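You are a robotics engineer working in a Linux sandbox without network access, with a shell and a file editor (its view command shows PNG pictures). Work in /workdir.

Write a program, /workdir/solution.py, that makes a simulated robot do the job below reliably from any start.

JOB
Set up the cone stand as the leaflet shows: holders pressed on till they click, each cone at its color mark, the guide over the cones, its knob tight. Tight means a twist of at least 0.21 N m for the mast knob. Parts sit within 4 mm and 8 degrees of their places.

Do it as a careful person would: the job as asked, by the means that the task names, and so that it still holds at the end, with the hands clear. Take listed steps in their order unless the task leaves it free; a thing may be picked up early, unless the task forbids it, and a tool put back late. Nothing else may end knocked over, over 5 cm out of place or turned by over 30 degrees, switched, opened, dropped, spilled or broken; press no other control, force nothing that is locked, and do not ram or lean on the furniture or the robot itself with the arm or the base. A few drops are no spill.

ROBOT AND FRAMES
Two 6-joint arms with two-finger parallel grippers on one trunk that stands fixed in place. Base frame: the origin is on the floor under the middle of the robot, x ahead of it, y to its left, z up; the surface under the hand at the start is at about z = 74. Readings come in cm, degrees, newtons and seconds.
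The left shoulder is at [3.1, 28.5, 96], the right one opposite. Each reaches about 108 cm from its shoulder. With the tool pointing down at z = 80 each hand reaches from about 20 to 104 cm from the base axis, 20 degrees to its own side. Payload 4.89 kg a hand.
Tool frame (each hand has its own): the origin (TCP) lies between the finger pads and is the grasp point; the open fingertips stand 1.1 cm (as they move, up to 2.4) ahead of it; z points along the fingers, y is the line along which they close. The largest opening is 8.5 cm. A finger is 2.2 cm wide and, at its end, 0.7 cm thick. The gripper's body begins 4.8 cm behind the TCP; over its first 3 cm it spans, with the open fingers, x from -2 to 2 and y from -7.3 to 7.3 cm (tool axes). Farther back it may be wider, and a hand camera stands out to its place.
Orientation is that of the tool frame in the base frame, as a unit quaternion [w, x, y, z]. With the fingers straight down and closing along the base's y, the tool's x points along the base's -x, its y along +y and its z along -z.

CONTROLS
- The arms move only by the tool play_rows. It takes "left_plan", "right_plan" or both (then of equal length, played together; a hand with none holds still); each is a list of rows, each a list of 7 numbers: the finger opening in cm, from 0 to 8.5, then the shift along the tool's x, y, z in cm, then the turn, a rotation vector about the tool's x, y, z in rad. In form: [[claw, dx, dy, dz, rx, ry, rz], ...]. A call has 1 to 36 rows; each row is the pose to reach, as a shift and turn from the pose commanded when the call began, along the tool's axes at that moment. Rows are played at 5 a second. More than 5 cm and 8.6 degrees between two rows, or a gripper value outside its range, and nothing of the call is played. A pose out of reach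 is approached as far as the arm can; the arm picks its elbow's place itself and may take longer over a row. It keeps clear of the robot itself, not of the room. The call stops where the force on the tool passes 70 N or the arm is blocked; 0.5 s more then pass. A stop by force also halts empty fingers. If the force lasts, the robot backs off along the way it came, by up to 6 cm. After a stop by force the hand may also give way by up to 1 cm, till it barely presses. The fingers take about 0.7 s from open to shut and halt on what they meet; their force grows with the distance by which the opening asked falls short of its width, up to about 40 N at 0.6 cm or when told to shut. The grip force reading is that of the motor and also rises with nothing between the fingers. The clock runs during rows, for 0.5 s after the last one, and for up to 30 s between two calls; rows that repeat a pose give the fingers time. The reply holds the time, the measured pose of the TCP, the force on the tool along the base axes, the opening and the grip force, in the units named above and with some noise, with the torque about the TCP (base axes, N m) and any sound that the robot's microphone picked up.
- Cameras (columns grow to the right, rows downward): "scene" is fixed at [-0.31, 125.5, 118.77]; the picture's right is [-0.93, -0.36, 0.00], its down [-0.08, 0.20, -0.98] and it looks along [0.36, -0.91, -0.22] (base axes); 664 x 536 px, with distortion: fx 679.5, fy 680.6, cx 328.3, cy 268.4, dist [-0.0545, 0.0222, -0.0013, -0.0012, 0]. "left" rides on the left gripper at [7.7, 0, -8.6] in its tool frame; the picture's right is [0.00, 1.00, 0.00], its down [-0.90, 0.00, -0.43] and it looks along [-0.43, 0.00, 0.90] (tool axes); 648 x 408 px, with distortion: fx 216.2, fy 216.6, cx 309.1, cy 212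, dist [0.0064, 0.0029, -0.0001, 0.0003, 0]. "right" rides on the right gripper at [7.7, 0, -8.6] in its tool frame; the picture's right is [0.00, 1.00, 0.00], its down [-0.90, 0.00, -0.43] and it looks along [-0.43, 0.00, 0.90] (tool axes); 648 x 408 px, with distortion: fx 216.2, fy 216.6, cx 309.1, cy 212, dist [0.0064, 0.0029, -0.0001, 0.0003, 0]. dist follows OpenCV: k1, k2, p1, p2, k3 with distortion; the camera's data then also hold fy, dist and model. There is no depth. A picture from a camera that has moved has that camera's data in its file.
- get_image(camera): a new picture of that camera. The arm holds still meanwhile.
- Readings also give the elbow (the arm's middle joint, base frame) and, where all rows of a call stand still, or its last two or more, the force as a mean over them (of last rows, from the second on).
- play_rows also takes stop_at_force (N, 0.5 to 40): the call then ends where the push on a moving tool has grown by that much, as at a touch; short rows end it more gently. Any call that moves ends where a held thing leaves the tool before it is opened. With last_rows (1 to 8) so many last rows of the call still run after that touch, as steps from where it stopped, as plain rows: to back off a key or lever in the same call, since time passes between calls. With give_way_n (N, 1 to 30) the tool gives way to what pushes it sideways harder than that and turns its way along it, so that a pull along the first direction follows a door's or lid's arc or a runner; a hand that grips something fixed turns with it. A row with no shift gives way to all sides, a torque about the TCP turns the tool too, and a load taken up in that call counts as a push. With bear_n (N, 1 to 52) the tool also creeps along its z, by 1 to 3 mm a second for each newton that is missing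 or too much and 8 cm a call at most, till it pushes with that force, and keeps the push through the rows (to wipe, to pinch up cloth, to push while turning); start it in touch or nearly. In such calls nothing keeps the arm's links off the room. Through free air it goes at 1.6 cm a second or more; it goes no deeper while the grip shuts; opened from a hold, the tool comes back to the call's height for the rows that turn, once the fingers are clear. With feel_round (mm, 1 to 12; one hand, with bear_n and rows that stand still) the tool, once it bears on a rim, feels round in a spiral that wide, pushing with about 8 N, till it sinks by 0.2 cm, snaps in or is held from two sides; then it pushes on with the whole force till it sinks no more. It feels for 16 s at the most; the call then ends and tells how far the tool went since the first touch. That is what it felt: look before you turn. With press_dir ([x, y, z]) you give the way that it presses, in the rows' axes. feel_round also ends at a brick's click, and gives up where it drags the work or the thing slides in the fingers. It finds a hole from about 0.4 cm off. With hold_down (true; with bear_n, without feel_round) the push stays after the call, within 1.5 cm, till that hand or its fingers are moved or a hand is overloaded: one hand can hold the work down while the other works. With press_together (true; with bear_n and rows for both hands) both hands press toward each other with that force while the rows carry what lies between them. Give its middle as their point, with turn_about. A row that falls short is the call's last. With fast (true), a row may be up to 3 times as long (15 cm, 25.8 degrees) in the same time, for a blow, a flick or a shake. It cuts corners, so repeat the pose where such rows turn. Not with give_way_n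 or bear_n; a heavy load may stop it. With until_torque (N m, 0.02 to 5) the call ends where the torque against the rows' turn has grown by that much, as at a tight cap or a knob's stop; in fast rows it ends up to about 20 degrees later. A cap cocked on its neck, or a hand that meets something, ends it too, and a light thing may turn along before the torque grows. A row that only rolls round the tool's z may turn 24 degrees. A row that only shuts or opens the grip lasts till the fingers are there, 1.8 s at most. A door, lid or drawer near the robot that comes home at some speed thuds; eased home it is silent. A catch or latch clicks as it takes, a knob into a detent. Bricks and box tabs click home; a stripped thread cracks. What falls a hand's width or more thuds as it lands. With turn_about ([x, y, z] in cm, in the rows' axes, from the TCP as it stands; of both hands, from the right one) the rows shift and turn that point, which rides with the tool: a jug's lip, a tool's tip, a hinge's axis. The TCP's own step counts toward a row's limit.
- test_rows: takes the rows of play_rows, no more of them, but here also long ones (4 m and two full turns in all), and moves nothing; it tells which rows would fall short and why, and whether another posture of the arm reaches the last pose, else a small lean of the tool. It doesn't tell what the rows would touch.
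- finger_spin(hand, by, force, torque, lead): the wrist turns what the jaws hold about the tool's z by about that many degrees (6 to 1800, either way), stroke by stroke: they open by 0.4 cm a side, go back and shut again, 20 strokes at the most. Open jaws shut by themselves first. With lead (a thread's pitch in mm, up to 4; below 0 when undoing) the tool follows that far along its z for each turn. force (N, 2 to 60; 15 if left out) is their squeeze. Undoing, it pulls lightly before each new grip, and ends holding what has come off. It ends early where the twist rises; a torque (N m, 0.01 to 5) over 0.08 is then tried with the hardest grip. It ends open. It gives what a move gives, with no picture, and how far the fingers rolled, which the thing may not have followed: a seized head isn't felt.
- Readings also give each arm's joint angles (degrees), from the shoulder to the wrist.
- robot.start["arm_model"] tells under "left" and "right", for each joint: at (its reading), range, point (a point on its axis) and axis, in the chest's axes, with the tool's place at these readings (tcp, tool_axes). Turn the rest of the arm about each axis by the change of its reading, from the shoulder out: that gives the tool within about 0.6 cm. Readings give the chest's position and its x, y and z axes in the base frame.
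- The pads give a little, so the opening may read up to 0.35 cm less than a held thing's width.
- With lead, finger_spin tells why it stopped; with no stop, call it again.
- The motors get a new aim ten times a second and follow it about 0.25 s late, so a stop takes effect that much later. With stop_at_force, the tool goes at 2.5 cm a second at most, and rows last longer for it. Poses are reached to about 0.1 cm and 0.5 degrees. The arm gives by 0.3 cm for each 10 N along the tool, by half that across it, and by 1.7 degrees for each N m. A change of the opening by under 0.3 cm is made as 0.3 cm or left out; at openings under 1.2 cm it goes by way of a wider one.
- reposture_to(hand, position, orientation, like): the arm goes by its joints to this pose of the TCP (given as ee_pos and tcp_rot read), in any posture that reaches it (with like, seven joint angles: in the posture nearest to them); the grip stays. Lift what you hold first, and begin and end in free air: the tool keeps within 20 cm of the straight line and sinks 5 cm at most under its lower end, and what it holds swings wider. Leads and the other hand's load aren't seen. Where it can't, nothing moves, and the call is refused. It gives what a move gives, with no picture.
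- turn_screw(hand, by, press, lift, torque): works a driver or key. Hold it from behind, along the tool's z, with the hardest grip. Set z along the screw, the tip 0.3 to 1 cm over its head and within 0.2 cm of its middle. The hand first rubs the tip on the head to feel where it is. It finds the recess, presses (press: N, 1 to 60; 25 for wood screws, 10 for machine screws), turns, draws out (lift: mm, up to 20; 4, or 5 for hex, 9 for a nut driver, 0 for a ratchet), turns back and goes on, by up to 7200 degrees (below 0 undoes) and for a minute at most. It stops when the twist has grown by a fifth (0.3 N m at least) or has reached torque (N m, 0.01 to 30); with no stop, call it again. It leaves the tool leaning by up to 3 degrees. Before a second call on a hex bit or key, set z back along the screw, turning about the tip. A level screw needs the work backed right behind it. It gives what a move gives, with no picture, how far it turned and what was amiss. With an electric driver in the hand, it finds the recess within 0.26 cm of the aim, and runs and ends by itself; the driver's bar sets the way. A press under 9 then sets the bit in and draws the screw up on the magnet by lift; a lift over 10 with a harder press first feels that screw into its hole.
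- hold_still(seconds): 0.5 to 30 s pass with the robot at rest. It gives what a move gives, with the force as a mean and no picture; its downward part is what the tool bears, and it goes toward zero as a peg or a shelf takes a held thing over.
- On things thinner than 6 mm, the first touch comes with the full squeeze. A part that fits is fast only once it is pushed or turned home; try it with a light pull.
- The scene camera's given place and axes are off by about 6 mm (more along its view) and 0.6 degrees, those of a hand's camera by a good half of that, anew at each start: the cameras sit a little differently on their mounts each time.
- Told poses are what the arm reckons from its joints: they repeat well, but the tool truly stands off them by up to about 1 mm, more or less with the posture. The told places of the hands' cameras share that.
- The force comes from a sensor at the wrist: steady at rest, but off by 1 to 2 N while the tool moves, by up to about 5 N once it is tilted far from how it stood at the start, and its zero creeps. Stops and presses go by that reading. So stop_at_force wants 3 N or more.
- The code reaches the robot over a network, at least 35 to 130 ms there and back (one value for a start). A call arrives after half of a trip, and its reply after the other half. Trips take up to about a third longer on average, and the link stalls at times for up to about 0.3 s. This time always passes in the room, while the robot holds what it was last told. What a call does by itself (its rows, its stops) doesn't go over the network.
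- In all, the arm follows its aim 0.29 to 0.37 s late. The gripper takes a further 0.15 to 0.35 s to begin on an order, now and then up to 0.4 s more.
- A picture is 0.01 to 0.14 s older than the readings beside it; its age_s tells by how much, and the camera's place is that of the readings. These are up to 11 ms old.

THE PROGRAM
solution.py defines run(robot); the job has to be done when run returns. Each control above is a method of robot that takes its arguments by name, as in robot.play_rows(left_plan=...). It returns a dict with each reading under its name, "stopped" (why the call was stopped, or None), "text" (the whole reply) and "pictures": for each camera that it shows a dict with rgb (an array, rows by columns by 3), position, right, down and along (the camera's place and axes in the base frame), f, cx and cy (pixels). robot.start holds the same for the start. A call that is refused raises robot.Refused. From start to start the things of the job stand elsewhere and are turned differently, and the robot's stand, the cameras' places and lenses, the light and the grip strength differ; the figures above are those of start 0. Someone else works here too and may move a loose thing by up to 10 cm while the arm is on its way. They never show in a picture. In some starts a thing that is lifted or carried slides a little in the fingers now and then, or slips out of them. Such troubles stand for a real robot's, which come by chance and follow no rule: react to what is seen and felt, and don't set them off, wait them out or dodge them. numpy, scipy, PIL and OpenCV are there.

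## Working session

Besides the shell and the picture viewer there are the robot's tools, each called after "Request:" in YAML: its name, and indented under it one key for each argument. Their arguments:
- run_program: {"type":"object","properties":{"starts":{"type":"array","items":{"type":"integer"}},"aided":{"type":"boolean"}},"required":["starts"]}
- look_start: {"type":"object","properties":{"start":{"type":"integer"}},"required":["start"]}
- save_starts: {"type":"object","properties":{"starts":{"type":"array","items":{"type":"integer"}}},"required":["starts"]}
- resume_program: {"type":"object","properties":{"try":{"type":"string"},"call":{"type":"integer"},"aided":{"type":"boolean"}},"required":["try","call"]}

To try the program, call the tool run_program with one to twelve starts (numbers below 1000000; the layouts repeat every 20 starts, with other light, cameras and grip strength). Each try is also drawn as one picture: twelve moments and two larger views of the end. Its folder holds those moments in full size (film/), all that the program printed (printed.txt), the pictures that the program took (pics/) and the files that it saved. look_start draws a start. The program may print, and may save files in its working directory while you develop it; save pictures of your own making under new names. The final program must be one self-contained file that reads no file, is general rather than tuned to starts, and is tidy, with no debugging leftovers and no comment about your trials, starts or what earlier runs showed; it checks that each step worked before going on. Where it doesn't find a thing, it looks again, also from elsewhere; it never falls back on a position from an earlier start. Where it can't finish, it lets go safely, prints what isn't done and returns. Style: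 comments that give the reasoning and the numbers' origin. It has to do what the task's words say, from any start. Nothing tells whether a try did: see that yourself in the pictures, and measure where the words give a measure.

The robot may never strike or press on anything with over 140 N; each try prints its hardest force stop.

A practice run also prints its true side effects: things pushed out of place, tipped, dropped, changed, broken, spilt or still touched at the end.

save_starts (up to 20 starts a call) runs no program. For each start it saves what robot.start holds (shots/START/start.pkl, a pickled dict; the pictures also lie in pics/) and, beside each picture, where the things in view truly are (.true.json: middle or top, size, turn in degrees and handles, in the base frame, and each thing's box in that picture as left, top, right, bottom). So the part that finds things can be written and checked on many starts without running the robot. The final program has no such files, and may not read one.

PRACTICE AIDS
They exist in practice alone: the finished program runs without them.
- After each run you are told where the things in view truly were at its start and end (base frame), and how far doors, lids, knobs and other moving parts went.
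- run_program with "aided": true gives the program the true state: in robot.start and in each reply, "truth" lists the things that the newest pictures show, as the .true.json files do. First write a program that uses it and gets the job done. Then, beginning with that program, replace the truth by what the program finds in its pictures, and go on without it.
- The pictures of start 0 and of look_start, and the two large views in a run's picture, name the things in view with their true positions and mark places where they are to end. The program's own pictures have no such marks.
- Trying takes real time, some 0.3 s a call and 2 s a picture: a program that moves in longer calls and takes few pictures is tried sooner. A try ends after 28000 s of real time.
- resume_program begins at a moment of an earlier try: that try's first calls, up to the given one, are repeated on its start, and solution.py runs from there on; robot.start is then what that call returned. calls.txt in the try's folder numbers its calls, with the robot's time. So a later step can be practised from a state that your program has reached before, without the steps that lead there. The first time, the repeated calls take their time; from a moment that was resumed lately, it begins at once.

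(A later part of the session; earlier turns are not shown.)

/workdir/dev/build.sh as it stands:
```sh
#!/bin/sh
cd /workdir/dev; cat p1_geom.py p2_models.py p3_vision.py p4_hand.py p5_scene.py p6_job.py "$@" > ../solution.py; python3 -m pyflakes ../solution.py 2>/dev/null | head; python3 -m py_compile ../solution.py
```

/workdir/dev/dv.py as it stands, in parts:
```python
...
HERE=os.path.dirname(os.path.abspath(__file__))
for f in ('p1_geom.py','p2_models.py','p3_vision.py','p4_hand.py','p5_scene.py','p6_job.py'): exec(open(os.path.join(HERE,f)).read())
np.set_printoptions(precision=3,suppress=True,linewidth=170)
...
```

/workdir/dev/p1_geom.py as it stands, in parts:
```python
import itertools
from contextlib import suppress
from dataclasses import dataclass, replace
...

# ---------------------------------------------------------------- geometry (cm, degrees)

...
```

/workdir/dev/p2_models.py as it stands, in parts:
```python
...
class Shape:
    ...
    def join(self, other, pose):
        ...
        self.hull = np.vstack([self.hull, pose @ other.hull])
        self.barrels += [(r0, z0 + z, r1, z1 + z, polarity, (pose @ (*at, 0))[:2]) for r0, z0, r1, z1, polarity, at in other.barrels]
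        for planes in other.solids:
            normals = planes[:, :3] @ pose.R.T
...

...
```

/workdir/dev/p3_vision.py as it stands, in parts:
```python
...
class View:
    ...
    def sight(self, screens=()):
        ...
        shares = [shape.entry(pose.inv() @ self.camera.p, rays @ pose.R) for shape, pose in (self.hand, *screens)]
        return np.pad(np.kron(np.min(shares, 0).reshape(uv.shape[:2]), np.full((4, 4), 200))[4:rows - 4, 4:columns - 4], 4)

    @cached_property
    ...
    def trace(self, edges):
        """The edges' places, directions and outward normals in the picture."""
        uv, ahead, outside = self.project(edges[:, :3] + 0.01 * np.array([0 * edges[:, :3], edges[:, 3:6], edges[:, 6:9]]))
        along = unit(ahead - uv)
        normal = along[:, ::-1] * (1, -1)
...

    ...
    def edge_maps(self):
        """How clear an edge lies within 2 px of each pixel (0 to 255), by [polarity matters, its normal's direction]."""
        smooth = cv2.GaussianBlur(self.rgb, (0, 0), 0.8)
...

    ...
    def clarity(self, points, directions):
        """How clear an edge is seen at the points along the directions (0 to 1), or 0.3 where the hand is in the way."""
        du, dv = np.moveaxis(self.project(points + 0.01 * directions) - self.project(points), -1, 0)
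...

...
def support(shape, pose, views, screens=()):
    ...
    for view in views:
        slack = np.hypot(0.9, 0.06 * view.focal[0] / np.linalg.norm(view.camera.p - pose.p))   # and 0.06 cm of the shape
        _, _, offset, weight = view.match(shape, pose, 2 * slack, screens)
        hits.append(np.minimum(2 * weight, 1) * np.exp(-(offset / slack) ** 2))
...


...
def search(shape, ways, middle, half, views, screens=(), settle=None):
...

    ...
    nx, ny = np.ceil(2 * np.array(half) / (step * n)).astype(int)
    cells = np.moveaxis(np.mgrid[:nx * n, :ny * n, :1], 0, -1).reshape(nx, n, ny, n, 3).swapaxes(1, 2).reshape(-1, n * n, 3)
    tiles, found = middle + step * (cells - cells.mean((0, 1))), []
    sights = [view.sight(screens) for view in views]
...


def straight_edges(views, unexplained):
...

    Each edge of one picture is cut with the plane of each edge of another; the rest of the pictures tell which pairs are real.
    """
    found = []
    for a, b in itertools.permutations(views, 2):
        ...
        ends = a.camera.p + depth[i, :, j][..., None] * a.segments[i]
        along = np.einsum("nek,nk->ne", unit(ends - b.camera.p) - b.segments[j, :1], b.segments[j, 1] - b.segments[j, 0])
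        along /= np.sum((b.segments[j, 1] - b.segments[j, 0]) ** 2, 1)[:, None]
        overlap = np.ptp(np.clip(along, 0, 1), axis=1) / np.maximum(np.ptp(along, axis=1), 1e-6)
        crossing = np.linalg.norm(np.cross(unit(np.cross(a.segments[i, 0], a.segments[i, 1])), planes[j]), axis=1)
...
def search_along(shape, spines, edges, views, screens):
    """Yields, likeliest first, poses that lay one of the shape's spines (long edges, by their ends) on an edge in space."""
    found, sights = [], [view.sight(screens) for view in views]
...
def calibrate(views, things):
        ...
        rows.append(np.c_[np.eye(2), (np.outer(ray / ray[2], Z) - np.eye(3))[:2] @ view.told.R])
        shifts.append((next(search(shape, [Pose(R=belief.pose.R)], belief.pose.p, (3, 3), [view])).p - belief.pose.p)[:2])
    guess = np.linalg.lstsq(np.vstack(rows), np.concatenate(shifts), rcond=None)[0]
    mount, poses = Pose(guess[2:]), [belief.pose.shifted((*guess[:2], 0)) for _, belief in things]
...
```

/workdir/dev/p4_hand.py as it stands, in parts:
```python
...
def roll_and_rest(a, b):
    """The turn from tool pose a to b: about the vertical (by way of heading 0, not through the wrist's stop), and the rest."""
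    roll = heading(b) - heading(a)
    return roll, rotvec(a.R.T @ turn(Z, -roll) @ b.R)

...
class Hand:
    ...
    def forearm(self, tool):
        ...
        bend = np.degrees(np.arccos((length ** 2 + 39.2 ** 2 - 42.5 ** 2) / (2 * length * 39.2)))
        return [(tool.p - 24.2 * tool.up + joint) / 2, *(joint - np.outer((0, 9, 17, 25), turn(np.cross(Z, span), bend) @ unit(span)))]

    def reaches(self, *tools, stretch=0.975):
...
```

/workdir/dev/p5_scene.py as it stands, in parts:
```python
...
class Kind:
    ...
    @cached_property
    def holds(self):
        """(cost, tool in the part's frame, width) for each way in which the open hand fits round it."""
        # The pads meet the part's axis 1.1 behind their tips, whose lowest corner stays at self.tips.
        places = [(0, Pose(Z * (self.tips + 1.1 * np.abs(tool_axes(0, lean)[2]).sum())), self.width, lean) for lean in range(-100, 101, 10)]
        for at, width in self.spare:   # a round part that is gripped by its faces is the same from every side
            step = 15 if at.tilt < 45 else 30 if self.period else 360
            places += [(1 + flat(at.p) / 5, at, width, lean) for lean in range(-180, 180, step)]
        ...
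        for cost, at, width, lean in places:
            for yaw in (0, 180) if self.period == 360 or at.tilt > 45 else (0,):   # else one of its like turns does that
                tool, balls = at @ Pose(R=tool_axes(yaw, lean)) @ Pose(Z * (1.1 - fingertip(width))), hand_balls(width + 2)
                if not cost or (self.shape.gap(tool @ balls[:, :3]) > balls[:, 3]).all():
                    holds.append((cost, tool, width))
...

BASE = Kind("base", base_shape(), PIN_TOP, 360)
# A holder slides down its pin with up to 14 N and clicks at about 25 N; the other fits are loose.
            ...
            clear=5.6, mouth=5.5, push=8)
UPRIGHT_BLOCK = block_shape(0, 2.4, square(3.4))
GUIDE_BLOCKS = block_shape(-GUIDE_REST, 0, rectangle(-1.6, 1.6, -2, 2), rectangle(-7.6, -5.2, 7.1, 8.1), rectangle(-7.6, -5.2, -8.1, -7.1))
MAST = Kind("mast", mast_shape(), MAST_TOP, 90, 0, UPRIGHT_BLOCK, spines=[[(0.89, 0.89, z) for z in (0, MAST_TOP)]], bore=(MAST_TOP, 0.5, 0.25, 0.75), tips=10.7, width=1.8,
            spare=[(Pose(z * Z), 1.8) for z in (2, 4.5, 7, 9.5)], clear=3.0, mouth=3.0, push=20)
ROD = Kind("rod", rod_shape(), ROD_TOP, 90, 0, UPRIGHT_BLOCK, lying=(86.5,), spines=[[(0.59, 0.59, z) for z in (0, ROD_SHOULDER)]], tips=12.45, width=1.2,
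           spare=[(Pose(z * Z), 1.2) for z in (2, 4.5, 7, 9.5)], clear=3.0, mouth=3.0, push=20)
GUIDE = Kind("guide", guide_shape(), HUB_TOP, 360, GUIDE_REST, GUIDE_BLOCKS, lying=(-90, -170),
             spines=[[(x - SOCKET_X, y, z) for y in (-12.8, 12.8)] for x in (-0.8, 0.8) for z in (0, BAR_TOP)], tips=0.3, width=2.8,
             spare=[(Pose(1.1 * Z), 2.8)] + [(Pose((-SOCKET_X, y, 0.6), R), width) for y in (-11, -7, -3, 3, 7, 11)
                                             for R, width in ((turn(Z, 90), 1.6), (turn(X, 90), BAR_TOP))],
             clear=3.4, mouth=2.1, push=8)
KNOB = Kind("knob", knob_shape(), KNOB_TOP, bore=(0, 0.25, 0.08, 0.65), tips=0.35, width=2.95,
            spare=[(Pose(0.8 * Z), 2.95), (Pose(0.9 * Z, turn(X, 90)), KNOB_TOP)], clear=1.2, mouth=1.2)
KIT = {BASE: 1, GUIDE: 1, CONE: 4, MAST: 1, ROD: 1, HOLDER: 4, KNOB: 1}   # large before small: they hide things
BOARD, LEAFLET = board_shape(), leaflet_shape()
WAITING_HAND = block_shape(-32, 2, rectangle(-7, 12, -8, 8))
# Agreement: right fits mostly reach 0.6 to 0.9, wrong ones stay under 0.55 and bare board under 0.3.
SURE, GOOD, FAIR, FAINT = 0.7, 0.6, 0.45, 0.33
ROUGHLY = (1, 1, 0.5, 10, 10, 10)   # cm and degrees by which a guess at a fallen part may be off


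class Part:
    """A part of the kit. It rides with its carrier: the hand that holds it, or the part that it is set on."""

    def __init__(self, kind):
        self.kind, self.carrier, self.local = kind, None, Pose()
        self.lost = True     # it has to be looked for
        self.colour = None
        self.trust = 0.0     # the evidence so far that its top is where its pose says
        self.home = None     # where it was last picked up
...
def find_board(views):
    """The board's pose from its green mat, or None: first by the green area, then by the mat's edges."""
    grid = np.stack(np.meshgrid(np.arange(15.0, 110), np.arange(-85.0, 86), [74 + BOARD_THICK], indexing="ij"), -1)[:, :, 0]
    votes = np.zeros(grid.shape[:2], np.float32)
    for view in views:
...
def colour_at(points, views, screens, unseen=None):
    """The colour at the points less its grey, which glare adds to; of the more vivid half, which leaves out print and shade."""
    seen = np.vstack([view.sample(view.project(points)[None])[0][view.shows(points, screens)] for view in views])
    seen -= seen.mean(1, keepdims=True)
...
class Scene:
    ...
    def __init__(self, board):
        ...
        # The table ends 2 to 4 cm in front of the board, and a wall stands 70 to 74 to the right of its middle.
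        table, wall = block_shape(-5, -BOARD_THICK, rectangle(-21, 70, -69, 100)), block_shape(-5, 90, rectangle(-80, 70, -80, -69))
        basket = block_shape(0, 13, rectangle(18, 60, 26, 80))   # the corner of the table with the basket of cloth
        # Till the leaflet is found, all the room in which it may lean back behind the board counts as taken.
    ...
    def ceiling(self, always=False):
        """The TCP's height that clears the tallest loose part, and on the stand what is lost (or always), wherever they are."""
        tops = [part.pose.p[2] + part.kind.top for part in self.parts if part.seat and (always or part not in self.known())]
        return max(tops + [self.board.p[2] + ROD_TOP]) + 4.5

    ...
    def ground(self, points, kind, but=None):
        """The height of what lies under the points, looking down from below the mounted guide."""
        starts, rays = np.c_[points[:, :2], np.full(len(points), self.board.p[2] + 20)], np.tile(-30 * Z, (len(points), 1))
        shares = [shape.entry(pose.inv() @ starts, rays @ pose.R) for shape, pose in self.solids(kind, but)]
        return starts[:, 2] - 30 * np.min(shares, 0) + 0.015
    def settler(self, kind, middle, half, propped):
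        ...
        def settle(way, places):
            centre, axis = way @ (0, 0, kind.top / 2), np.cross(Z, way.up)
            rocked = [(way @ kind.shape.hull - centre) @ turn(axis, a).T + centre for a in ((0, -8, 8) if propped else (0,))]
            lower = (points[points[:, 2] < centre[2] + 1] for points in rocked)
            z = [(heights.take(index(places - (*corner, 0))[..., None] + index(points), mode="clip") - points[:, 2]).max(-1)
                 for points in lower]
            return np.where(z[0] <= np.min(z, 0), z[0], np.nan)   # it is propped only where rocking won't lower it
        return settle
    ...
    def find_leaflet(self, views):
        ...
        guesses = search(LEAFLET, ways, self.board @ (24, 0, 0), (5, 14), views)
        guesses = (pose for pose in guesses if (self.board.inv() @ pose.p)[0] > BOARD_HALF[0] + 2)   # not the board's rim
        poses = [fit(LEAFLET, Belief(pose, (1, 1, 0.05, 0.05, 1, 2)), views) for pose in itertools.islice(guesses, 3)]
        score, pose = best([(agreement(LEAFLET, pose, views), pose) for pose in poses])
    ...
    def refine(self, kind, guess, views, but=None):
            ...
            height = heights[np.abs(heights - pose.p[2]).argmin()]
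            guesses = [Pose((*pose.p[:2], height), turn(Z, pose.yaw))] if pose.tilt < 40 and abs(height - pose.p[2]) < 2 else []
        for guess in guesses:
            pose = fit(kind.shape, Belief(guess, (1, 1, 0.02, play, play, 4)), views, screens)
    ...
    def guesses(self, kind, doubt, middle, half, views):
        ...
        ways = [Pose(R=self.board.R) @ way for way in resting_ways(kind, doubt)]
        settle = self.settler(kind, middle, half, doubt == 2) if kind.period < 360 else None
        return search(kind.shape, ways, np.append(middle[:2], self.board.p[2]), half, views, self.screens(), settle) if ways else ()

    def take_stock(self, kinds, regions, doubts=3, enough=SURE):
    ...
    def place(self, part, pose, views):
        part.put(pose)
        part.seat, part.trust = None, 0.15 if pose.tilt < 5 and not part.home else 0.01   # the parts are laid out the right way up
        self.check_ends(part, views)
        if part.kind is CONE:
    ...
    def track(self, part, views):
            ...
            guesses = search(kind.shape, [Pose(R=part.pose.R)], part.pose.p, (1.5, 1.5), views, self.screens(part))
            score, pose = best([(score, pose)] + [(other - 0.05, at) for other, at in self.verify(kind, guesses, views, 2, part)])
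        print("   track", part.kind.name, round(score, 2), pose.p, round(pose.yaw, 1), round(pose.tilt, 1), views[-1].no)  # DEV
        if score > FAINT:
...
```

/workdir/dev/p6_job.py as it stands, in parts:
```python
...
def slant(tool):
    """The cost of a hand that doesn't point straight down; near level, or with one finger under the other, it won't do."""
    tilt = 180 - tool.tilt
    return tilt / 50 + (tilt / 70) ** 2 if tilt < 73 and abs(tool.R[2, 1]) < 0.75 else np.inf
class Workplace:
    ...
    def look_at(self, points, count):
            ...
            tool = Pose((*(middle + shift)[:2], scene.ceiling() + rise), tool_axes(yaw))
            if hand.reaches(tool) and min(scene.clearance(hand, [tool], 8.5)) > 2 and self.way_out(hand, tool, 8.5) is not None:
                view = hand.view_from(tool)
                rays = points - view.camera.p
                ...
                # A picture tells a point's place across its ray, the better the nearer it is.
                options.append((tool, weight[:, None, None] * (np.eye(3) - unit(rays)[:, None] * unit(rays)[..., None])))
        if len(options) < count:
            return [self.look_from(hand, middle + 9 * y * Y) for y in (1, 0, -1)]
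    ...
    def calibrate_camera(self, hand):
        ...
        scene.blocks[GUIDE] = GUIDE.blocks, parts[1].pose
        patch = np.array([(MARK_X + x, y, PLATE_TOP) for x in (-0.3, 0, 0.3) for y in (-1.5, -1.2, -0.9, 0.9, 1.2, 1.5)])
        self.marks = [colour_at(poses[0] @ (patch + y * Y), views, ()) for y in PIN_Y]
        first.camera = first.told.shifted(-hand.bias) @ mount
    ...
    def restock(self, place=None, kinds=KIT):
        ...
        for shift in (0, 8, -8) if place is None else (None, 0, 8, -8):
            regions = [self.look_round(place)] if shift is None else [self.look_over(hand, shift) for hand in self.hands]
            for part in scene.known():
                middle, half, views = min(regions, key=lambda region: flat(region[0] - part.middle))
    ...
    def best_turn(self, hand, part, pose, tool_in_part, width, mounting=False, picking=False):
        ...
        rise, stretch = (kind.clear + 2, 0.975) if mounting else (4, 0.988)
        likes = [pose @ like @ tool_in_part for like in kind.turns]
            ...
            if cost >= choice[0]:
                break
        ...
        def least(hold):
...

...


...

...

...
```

```bash
cd /workdir/dev && cat > /tmp/tidy1.py <<'EOF'
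import sys; sys.path.insert(0, '/workdir/dev')
from sub import *
sub('p1_geom.py',
'import itertools\n',
'''"""Sets up the cone stand in the leaflet's order: holders, cones, mast, rod, guide, knob.

The parts are found by fitting models of their edges to pictures of the hand cameras, whose mounts
are first calibrated on the base and the guide. Each part is looked at again before it is gripped,
measured in the fingers, brought in by feel and looked at in its place. After any trouble (a part was
moved, slid or fell) the hands are freed, the board is looked over, and the first step that isn't
done is taken up anew. Lengths are in cm, angles in degrees and forces in N.
"""
import itertools
''',
'geometry (cm, degrees)', 'geometry')
sub('p2_models.py',
'''        self.barrels += [(r0, z0 + z, r1, z1 + z, polarity, (pose @ (*at, 0))[:2]) for r0, z0, r1, z1, polarity, at in other.barrels]
''',
'''        for r0, z0, r1, z1, polarity, at in other.barrels:
            self.barrels.append((r0, z0 + z, r1, z1 + z, polarity, (pose @ (*at, 0))[:2]))
''')
sub('p3_vision.py',
'''        return np.pad(np.kron(np.min(shares, 0).reshape(uv.shape[:2]), np.full((4, 4), 200))[4:rows - 4, 4:columns - 4], 4)
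''',
'''        distances = np.kron(np.min(shares, 0).reshape(uv.shape[:2]), np.full((4, 4), 200))
        return np.pad(distances[4:rows - 4, 4:columns - 4], 4)
''',
'''        uv, ahead, outside = self.project(edges[:, :3] + 0.01 * np.array([0 * edges[:, :3], edges[:, 3:6], edges[:, 6:9]]))
''',
'''        points, tangents, outward = edges[:, :3], edges[:, 3:6], edges[:, 6:9]
        uv, ahead, outside = self.project(np.array([points, points + 0.01 * tangents, points + 0.01 * outward]))
''',
'''"""How clear an edge lies within 2 px of each pixel (0 to 255), by [polarity matters, its normal's direction]."""''',
'''"""How clear an edge lies within 2 px of each pixel (0 to 255), by [polarity matters, its direction]."""''',
'''"""How clear an edge is seen at the points along the directions (0 to 1), or 0.3 where the hand is in the way."""''',
'''"""How clear an edge is seen at the points along the directions (0 to 1); 0.3 where the hand hides it."""''',
'''        slack = np.hypot(0.9, 0.06 * view.focal[0] / np.linalg.norm(view.camera.p - pose.p))   # and 0.06 cm of the shape
''',
'''        scale = view.focal[0] / np.linalg.norm(view.camera.p - pose.p)
        slack = np.hypot(0.9, 0.06 * scale)   # the model itself may be 0.06 cm off
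''',
'''    cells = np.moveaxis(np.mgrid[:nx * n, :ny * n, :1], 0, -1).reshape(nx, n, ny, n, 3).swapaxes(1, 2).reshape(-1, n * n, 3)
''',
'''    grid = np.moveaxis(np.mgrid[:nx * n, :ny * n, :1], 0, -1)
    cells = grid.reshape(nx, n, ny, n, 3).swapaxes(1, 2).reshape(-1, n * n, 3)
''',
'''    Each edge of one picture is cut with the plane of each edge of another; the rest of the pictures tell which pairs are real.
''',
'''    Each edge of one picture is cut with the plane of each edge of another; the rest of the pictures
    tell which pairs are real.
''',
'''        along = np.einsum("nek,nk->ne", unit(ends - b.camera.p) - b.segments[j, :1], b.segments[j, 1] - b.segments[j, 0])
        along /= np.sum((b.segments[j, 1] - b.segments[j, 0]) ** 2, 1)[:, None]
''',
'''        chord = b.segments[j, 1] - b.segments[j, 0]
        along = np.einsum("nek,nk->ne", unit(ends - b.camera.p) - b.segments[j, :1], chord)
        along /= np.sum(chord ** 2, 1)[:, None]
''',
'''"""Yields, likeliest first, poses that lay one of the shape's spines (long edges, by their ends) on an edge in space."""''',
'''"""Yields, likeliest first, poses that lay one of the shape's spines (its long edges) on an edge in space."""''',
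'''        shifts.append((next(search(shape, [Pose(R=belief.pose.R)], belief.pose.p, (3, 3), [view])).p - belief.pose.p)[:2])
''',
'''        seen = next(search(shape, [Pose(R=belief.pose.R)], belief.pose.p, (3, 3), [view]))
        shifts.append((seen.p - belief.pose.p)[:2])
''')
sub('p4_hand.py',
'''    """The turn from tool pose a to b: about the vertical (by way of heading 0, not through the wrist's stop), and the rest."""
    roll = heading(b) - heading(a)
''',
'''    """The turn from tool pose a to b: its part about the vertical, and the rest."""
    roll = heading(b) - heading(a)   # by way of heading 0, not through the wrist's stop
''',
'''        return [(tool.p - 24.2 * tool.up + joint) / 2, *(joint - np.outer((0, 9, 17, 25), turn(np.cross(Z, span), bend) @ unit(span)))]
''',
'''        along = turn(np.cross(Z, span), bend) @ unit(span)
        return [(tool.p - 24.2 * tool.up + joint) / 2, *(joint - np.outer((0, 9, 17, 25), along))]
''',
'''    def holds(self):
        return''',
'''    def holds(self):
        """Whether the fingers still rest on something; a tapered part that slides changes their width a little."""
        return''')
sub('p5_scene.py',
'''        places = [(0, Pose(Z * (self.tips + 1.1 * np.abs(tool_axes(0, lean)[2]).sum())), self.width, lean) for lean in range(-100, 101, 10)]
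''',
'''        places = [(0, Pose(Z * (self.tips + 1.1 * np.abs(tool_axes(0, lean)[2]).sum())), self.width, lean)
                  for lean in range(-100, 101, 10)]
''',
'''            for yaw in (0, 180) if self.period == 360 or at.tilt > 45 else (0,):   # else one of its like turns does that
                tool, balls = at @ Pose(R=tool_axes(yaw, lean)) @ Pose(Z * (1.1 - fingertip(width))), hand_balls(width + 2)
''',
'''            balls = hand_balls(width + 2)
            for yaw in (0, 180) if self.period == 360 or at.tilt > 45 else (0,):   # else a like turn does that
                tool = at @ Pose(R=tool_axes(yaw, lean)) @ Pose(Z * (1.1 - fingertip(width)))
''')
span('p5_scene.py', 'BASE = Kind("base"', 'KIT = {BASE',
'''UPRIGHT_BLOCK = block_shape(0, 2.4, square(3.4))
GUIDE_BLOCKS = block_shape(-GUIDE_REST, 0, rectangle(-1.6, 1.6, -2, 2),
                           rectangle(-7.6, -5.2, 7.1, 8.1), rectangle(-7.6, -5.2, -8.1, -7.1))
BASE = Kind("base", base_shape(), PIN_TOP, period=360)
# A holder slides down its pin with up to 14 N and clicks at about 25 N; the other fits are loose.
HOLDER = Kind("holder", holder_shape(), HOLDER_TOP, lying=(105,),
              tips=1.3, width=3.2, spare=[(Pose(0.4 * Z), 4.8), (Pose(2.25 * Z, turn(X, 90)), HOLDER_TOP)],
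              clear=6.0, mouth=6.0, push=28)
CONE = Kind("cone", cone_shape(), CONE_TOP, lying=(95,),
            tips=7.7, width=4.25, spare=[(Pose(5.5 * Z), 4.95)],
            clear=5.6, mouth=5.5, push=8)
MAST = Kind("mast", mast_shape(), MAST_TOP, period=90, blocks=UPRIGHT_BLOCK,
            spines=[[(0.89, 0.89, z) for z in (0, MAST_TOP)]], bore=(MAST_TOP, 0.5, 0.25, 0.75),
            tips=10.7, width=1.8, spare=[(Pose(z * Z), 1.8) for z in (2, 4.5, 7, 9.5)],
            clear=3.0, mouth=3.0, push=20)
ROD = Kind("rod", rod_shape(), ROD_TOP, period=90, blocks=UPRIGHT_BLOCK, lying=(86.5,),
           spines=[[(0.59, 0.59, z) for z in (0, ROD_SHOULDER)]],
           tips=12.45, width=1.2, spare=[(Pose(z * Z), 1.2) for z in (2, 4.5, 7, 9.5)],
           clear=3.0, mouth=3.0, push=20)
GUIDE = Kind("guide", guide_shape(), HUB_TOP, period=360, rest=GUIDE_REST, blocks=GUIDE_BLOCKS, lying=(-90, -170),
             spines=[[(x - SOCKET_X, y, z) for y in (-12.8, 12.8)] for x in (-0.8, 0.8) for z in (0, BAR_TOP)],
             tips=0.3, width=2.8,
             spare=[(Pose(1.1 * Z), 2.8)] + [(Pose((-SOCKET_X, y, 0.6), R), width) for y in (-11, -7, -3, 3, 7, 11)
                                             for R, width in ((turn(Z, 90), 1.6), (turn(X, 90), BAR_TOP))],
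             clear=3.4, mouth=2.1, push=8)
KNOB = Kind("knob", knob_shape(), KNOB_TOP, bore=(0, 0.25, 0.08, 0.65),
            tips=0.35, width=2.95, spare=[(Pose(0.8 * Z), 2.95), (Pose(0.9 * Z, turn(X, 90)), KNOB_TOP)],
            clear=1.2, mouth=1.2)
''')
sub('p5_scene.py',
'''    grid = np.stack(np.meshgrid(np.arange(15.0, 110), np.arange(-85.0, 86), [74 + BOARD_THICK], indexing="ij"), -1)[:, :, 0]
''',
'''    grid = np.array([[(x, y, 74 + BOARD_THICK) for y in range(-85, 86)] for x in range(15, 110)])   # the table is at 74
''',
'''    """The colour at the points less its grey, which glare adds to; of the more vivid half, which leaves out print and shade."""
''',
'''    """The colour at the points less its grey, which glare adds to. The duller half, print and shade, is left out."""
''',
'''        table, wall = block_shape(-5, -BOARD_THICK, rectangle(-21, 70, -69, 100)), block_shape(-5, 90, rectangle(-80, 70, -80, -69))
''',
'''        table = block_shape(-5, -BOARD_THICK, rectangle(-21, 70, -69, 100))
        wall = block_shape(-5, 90, rectangle(-80, 70, -80, -69))
''',
'''        """The TCP's height that clears the tallest loose part, and on the stand what is lost (or always), wherever they are."""
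        tops = [part.pose.p[2] + part.kind.top for part in self.parts if part.seat and (always or part not in self.known())]
''',
'''        """A TCP height that clears the loose parts wherever they are, and the stand if it is lost (or always)."""
        on_stand = [part for part in self.parts if part.seat and (always or part not in self.known())]
        tops = [part.pose.p[2] + part.kind.top for part in on_stand]
''',
'''        starts, rays = np.c_[points[:, :2], np.full(len(points), self.board.p[2] + 20)], np.tile(-30 * Z, (len(points), 1))
''',
'''        starts = np.c_[points[:, :2], np.full(len(points), self.board.p[2] + 20)]
        rays = np.tile(-30 * Z, (len(points), 1))
''',
'''            rocked = [(way @ kind.shape.hull - centre) @ turn(axis, a).T + centre for a in ((0, -8, 8) if propped else (0,))]
            lower = (points[points[:, 2] < centre[2] + 1] for points in rocked)
            z = [(heights.take(index(places - (*corner, 0))[..., None] + index(points), mode="clip") - points[:, 2]).max(-1)
                 for points in lower]
''',
'''            under, z = index(places - (*corner, 0))[..., None], []
            for rock in (0, -8, 8) if propped else (0,):
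                points = (way @ kind.shape.hull - centre) @ turn(axis, rock).T + centre
                points = points[points[:, 2] < centre[2] + 1]
                z.append((heights.take(under + index(points), mode="clip") - points[:, 2]).max(-1))
''',
'''        guesses = (pose for pose in guesses if (self.board.inv() @ pose.p)[0] > BOARD_HALF[0] + 2)   # not the board's rim
''',
'''        guesses = (pose for pose in guesses if (self.board.inv() @ pose.p)[0] > BOARD_HALF[0] + 2)   # not the rim
''',
'''            guesses = [Pose((*pose.p[:2], height), turn(Z, pose.yaw))] if pose.tilt < 40 and abs(height - pose.p[2]) < 2 else []
''',
'''            may_stand = pose.tilt < 40 and abs(height - pose.p[2]) < 2
            guesses = [Pose((*pose.p[:2], height), turn(Z, pose.yaw))] if may_stand else []
''',
'''        settle = self.settler(kind, middle, half, doubt == 2) if kind.period < 360 else None
        return search(kind.shape, ways, np.append(middle[:2], self.board.p[2]), half, views, self.screens(), settle) if ways else ()
''',
'''        if not ways:
            return ()
        settle = self.settler(kind, middle, half, doubt == 2) if kind.period < 360 else None
        return search(kind.shape, ways, np.append(middle[:2], self.board.p[2]), half, views, self.screens(), settle)
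''',
'''        part.seat, part.trust = None, 0.15 if pose.tilt < 5 and not part.home else 0.01   # the parts are laid out the right way up
''',
'''        part.seat = None
        part.trust = 0.15 if pose.tilt < 5 and not part.home else 0.01   # the parts are laid out the right way up
''',
'''            score, pose = best([(score, pose)] + [(other - 0.05, at) for other, at in self.verify(kind, guesses, views, 2, part)])
''',
'''            nearby = self.verify(kind, guesses, views, 2, part)
            score, pose = best([(score, pose)] + [(other - 0.05, at) for other, at in nearby])
''')
sub('p6_job.py',
'''    """The cost of a hand that doesn't point straight down; near level, or with one finger under the other, it won't do."""
''',
'''    """The cost of a hand that doesn't point straight down; near level, or one finger under the other, won't do."""
''',
'''            if hand.reaches(tool) and min(scene.clearance(hand, [tool], 8.5)) > 2 and self.way_out(hand, tool, 8.5) is not None:
''',
'''            if hand.reaches(tool) and min(scene.clearance(hand, [tool], 8.5)) > 2 and self.way_out(hand, tool, 8.5):
''',
'''                options.append((tool, weight[:, None, None] * (np.eye(3) - unit(rays)[:, None] * unit(rays)[..., None])))
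''',
'''                across = np.eye(3) - unit(rays)[:, None] * unit(rays)[..., None]
                options.append((tool, weight[:, None, None] * across))
''',
'''        patch = np.array([(MARK_X + x, y, PLATE_TOP) for x in (-0.3, 0, 0.3) for y in (-1.5, -1.2, -0.9, 0.9, 1.2, 1.5)])
''',
'''        beside_digit = -1.5, -1.2, -0.9, 0.9, 1.2, 1.5
        patch = np.array([(MARK_X + x, y, PLATE_TOP) for x in (-0.3, 0, 0.3) for y in beside_digit])
''',
'''            regions = [self.look_round(place)] if shift is None else [self.look_over(hand, shift) for hand in self.hands]
''',
'''            if shift is None:
                regions = [self.look_round(place)]
            else:
                regions = [self.look_over(hand, shift) for hand in self.hands]
''',
'''        likes = [pose @ like @ tool_in_part for like in kind.turns]
        for cost, tool in sorted(((slant(tool) + abs(heading(tool)) / 200, tool) for tool in likes), key=lambda item: item[0]):
''',
'''        likes = [pose @ like @ tool_in_part for like in kind.turns]
        likes = [(slant(tool) + abs(heading(tool)) / 200, tool) for tool in likes]
        for cost, tool in sorted(likes, key=lambda item: item[0]):
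''',
'''                cost += lift + 1.5 * sum(flat(tool.p - old.p) < 1.5 and tool.R[:, 1] @ old.R[:, 1] > 0.9 for old in self.failed)
''',
'''                failures = sum(flat(tool.p - old.p) < 1.5 and tool.R[:, 1] @ old.R[:, 1] > 0.9 for old in self.failed)
                cost += lift + 1.5 * failures
''',
'''                cost += max(1.2 - things, 0) + np.interp(max(hand.wrist(tool)[1] for tool in tools), (0.8, 0.95, 1), (0, 0.45, 1.6))
                free = cost < choice[0] and room > 0.05 and min(things, scene.clearance(hand, [tool], width, part)[1]) > 0.1
''',
'''                stretched = max(hand.wrist(tool)[1] for tool in tools)
                cost += max(1.2 - things, 0) + np.interp(stretched, (0.8, 0.95, 1), (0, 0.45, 1.6))
                free = cost < choice[0] and room > 0.05
                free = free and min(things, scene.clearance(hand, [tool], width, part)[1]) > 0.1
''',
'''        def least(hold):
            return hold[0] + sum(min(slant(pose @ like @ hold[1]) for like in part.kind.turns) for pose in (start, goal))
''',
'''        def least(hold):
            slants = [[slant(pose @ like @ hold[1]) for like in part.kind.turns] for pose in (start, goal)]
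            return hold[0] + np.min(slants, 1).sum()
''',
'''        merit = np.minimum(gap(spots + 0.5 * Z, others), 12) - flat(spots - part.middle) / 10 - np.abs(spots[:, 0] - 58) / 10
''',
'''        roomy = np.minimum(gap(spots + 0.5 * Z, others), 12)
        merit = roomy - flat(spots - part.middle) / 10 - np.abs(spots[:, 0] - 58) / 10
''',
'''        stages = [[] if kind in (MAST, ROD) else [kind.resting(0, a) for a in ((0, 80, -80) if kind is GUIDE else (0,))]]
''',
'''        standing = {MAST: (), ROD: (), GUIDE: (0, 80, -80)}.get(kind, (0,))
        stages = [[kind.resting(0, a) for a in standing]]
''',
'''                plan = self.plan(part, part.squared, pose.shifted(HOVER)) if gap(pose @ kind.shape.hull, others).min() > 1 else [np.inf]
''',
'''                if gap(pose @ kind.shape.hull, others).min() <= 1:
                    continue
                plan = self.plan(part, part.squared, pose.shifted(HOVER))
''',
'''                    then = min([self.plan(part, pose, goal)[0] + 3 for goal in goals] or [self.plan(part, pose, seat, True)[0]])
''',
'''                    onward = [self.plan(part, pose, goal)[0] + 3 for goal in goals]
                    then = min(onward) if goals else self.plan(part, pose, seat, True)[0]
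''',
'''            if scene.shows(part, views[:1]) and agreement(kind.shape, part.pose, views[:1], scene.screens(part)) < FAINT:
''',
'''            latest = views[:1]
            if scene.shows(part, latest) and agreement(kind.shape, part.pose, latest, scene.screens(part)) < FAINT:
''',
'''            tool = max((like @ tool for like in kind.turns), key=lambda tool: np.sum((part.squared @ tool).R * planned.R))
''',
'''            likes = [like @ tool for like in kind.turns]
            tool = max(likes, key=lambda tool: np.sum((part.squared @ tool).R * planned.R))
''',
'''        fast, loose = (Belief(part.pose, sigma, hand.pose.R, pad) for sigma in ((0.02, 0.02, 0.02, 0.4, 0.1, 1), (0.2, 0.02, 0.5, 0.4, 4, 1)))
        poses = [fit(shape, fast, [view], reaches=(3, 2, 1.5)), fit(shape, loose, [view], reaches=(16, 12, 10, 8, *REACHES))]
''',
'''        fast = Belief(part.pose, (0.02, 0.02, 0.02, 0.4, 0.1, 1), hand.pose.R, pad)
        loose = Belief(part.pose, (0.2, 0.02, 0.5, 0.4, 4, 1), hand.pose.R, pad)
        poses = [fit(shape, fast, [view], reaches=(3, 2, 1.5)),
                 fit(shape, loose, [view], reaches=(16, 12, 10, 8, *REACHES))]
''',
'''        hand.feel(-Z * ((part.pose @ part.kind.shape.hull)[:, 2].min() - (pose @ part.kind.shape.hull)[:, 2].min() + 2), 4)
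''',
'''        now, then = ((at @ part.kind.shape.hull)[:, 2].min() for at in (part.pose, pose))
        hand.feel(-Z * (now - then + 2), 4)
''',
'''            detour = (part.pose.tilt > 40 and part.kind not in (MAST, ROD) or cost > 9) and self.better_rest(part, seat, cost)
''',
'''            awkward = cost > 9 or part.pose.tilt > 40 and part.kind not in (MAST, ROD)
            detour = awkward and self.better_rest(part, seat, cost)
''',
'''                hand.move(hand.pose.shifted(-5 * hand.pose.up), 2)
''',
'''                hand.play(line(hand.pose, hand.pose.shifted(-5 * hand.pose.up), 2))   # as far as the arm reaches
''',
'''PECKS = [np.zeros(3)] + [turn(Z, a) @ X * r for r, n in ((0.13, 6), (0.26, 12), (0.39, 18)) for a in np.arange(n) * 360 / n]
''',
'''PECKS = [np.zeros(3)] + [turn(Z, a) @ X * 0.13 * ring for ring in (1, 2, 3) for a in range(0, 360, 60 // ring)]
''',
'''"""Measures a part of the stand anew, after all that it rests on; returns the agreement, None if it is hidden."""''',
'''"""Measures a part of the stand anew, after all that it rests on; returns the agreement, None if hidden."""''',
'''                    if not side or hand.reaches(tool, stretch=0.99) and min(self.scene.clearance(hand, [tool], hand.width, part, part.local)) > 1:
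''',
'''                    room = min(self.scene.clearance(hand, [tool], hand.width, part, part.local))
                    if not side or hand.reaches(tool, stretch=0.99) and room > 1:
''',
'''            hand.press(force, [hand.pose] * int(7 + 5 * max(part.pose.p[2] - seat.p[2], 0)))   # a second more for each cm left
''',
'''            rows = int(7 + 5 * max(part.pose.p[2] - seat.p[2], 0))   # a second more for each cm left
            hand.press(force, [hand.pose] * rows)
''',
'''            """From the height it has, the tool sinks by 0.2 a turn, twice the pitch: that keeps a light push on the thread."""
''',
'''            """While it grips, the tool sinks by 0.2 a turn, twice the pitch: that keeps a light push on the thread."""
''',
'''            home = scene.check_ends(part, views) and np.linalg.norm(seen.p - pose.p) < 0.35 and kind not in (HOLDER, KNOB)
            part.put(part.pose, target if home else None)
''',
'''            seated = scene.check_ends(part, views) and np.linalg.norm(seen.p - pose.p) < 0.35
            if seated and kind not in (HOLDER, KNOB):   # these two still have to be made fast
                part.put(part.pose, target)
''',
'''        hand, parts = self.nearest_hand(base.middle), [part for kind in (CONE, MAST, ROD, GUIDE) for part in scene.all(kind) if part.mounted]
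''',
'''        hand = self.nearest_hand(base.middle)
        parts = [part for kind in (CONE, MAST, ROD, GUIDE) for part in scene.all(kind) if part.mounted]
''',
'''                return [part for part in parts if (self.measure(part, views) or 0) < GOOD and not self.in_place(hand, part)]
''',
'''                doubtful = (part for part in parts if (self.measure(part, views) or 0) < GOOD)
                return [part for part in doubtful if not self.in_place(hand, part)]
''',
'''"""(kind, target, seat in the target's frame) for those of the leaflet's steps that aren't done, in its order."""''',
'''"""(kind, target, seat in the target's frame) for the leaflet's steps that aren't done, in its order."""''',
'''# The holders come from the right and the cones from the left: far places first, so none is carried over another.''',
'''# Holders come from the right and cones from the left: far places first, so none is carried over another.''',
'''"""The loose part for the next step: the nearest, or the cone that the best pairing of colours gives its mark."""''',
'''"""The loose part for the next step: the nearest, or the cone that the best pairing of colours puts there."""''')
EOF
python3 /tmp/tidy1.py && cat > final.sh <<'EOF'
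#!/bin/sh
cd /workdir/dev
python3 - <<'PY'
import re
parts = [''.join(l for l in open(f) if '# DEV' not in l).strip('\n') for f in
         ('p1_geom.py', 'p2_models.py', 'p3_vision.py', 'p4_hand.py', 'p5_scene.py', 'p6_job.py')]
open('../solution.py', 'w').write('\n\n\n'.join(parts) + '\n')
PY
python3 -m py_compile ../solution.py; rm -rf ../__pycache__
EOF
chmod +x final.sh && ./final.sh && awk 'length>120{print FILENAME":"NR": "length}' ../solution.py; wc ../solution.py; grep -n -i -E 'dev|trial|start [0-9]|open\(|pickle|truth' ../solution.py
```

```text
  2056  14504 109928 ../solution.py
```

```bash
cd /workdir && python3 - <<'EOF'
import ast, collections, builtins
src=open('solution.py').read(); t=ast.parse(src)
loads=collections.Counter(n.id for n in ast.walk(t) if isinstance(n,ast.Name) and isinstance(n.ctx,ast.Load))
attrs=collections.Counter(n.attr for n in ast.walk(t) if isinstance(n,ast.Attribute) and isinstance(n.ctx,ast.Load))
defined=set()
for n in t.body:
    names=[]
    if isinstance(n,(ast.FunctionDef,ast.ClassDef)): names=[n.name]
    elif isinstance(n,ast.Assign): names=[x.id for tg in n.targets for x in ast.walk(tg) if isinstance(x,ast.Name)]
    elif isinstance(n,(ast.Import,ast.ImportFrom)): names=[a.asname or a.name for a in n.names]
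    defined|=set(names)
    for x in names:
        if not loads[x]: print('unused global',x)
    if isinstance(n,ast.ClassDef):
        for m in n.body:
            if isinstance(m,ast.FunctionDef) and not m.name.startswith('__') and not attrs[m.name]: print('unused method',n.name,m.name)
            if isinstance(m,ast.AnnAssign) and not attrs[m.target.id]: print('unused field',m.target.id)
for n in ast.walk(t):
    if isinstance(n,ast.Attribute) and isinstance(n.ctx,ast.Store) and not attrs[n.attr]: print('unused attr',n.attr)
tops=[n for n in t.body if isinstance(n,ast.FunctionDef)]+[m for n in t.body if isinstance(n,ast.ClassDef) for m in n.body if isinstance(m,ast.FunctionDef)]
for f in tops:
    st={n.id for n in ast.walk(f) if isinstance(n,ast.Name) and isinstance(n.ctx,ast.Store)}|{a.arg for n in ast.walk(f) if isinstance(n,ast.arguments) for a in n.args+[x for x in (n.vararg,n.kwarg) if x]}|{n.name for n in ast.walk(f) if isinstance(n,(ast.FunctionDef,ast.ExceptHandler)) and n is not f and n.name}
    ld={n.id for n in ast.walk(f) if isinstance(n,ast.Name) and isinstance(n.ctx,ast.Load)}
    for x in st-ld-{'_','self'}: print('unused local',f.name,x)
    for x in ld-st-defined-set(dir(builtins)): print('undefined',f.name,x)
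EOF
cd /workdir && python3 -c "
import solution as s, numpy as np
old=[np.zeros(3)] + [s.turn(s.Z, a) @ s.X * r for r, n in ((0.13, 6), (0.26, 12), (0.39, 18)) for a in np.arange(n) * 360 / n]
print(np.allclose(old,s.PECKS), [len(k.holds) for k in s.KIT if k is not s.BASE])"; rm -rf __pycache__; head -30 solution.py; cp solution.py final_v1.py
```

```text
unused global run
undefined reaches stretch
True [314, 33, 87, 81, 43, 38]
"""Sets up the cone stand in the leaflet's order: holders, cones, mast, rod, guide, knob.

The parts are found by fitting models of their edges to pictures of the hand cameras, whose mounts
are first calibrated on the base and the guide. Each part is looked at again before it is gripped,
measured in the fingers, brought in by feel and looked at in its place. After any trouble (a part was
moved, slid or fell) the hands are freed, the board is looked over, and the first step that isn't
done is taken up anew. Lengths are in cm, angles in degrees and forces in N.
"""
import itertools
from contextlib import suppress
from dataclasses import dataclass, replace
from functools import cached_property, lru_cache

import cv2
import numpy as np
from scipy.ndimage import gaussian_filter1d, minimum_filter
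from scipy.spatial.transform import Rotation

# ---------------------------------------------------------------- geometry

X, Y, Z = np.eye(3)


def unit(v):
    return v / np.maximum(np.linalg.norm(v, axis=-1, keepdims=True), 1e-9)


def turn(axis, degrees):
    return Rotation.from_rotvec(unit(np.asarray(axis, float)) * np.radians(degrees)).as_matrix()
```

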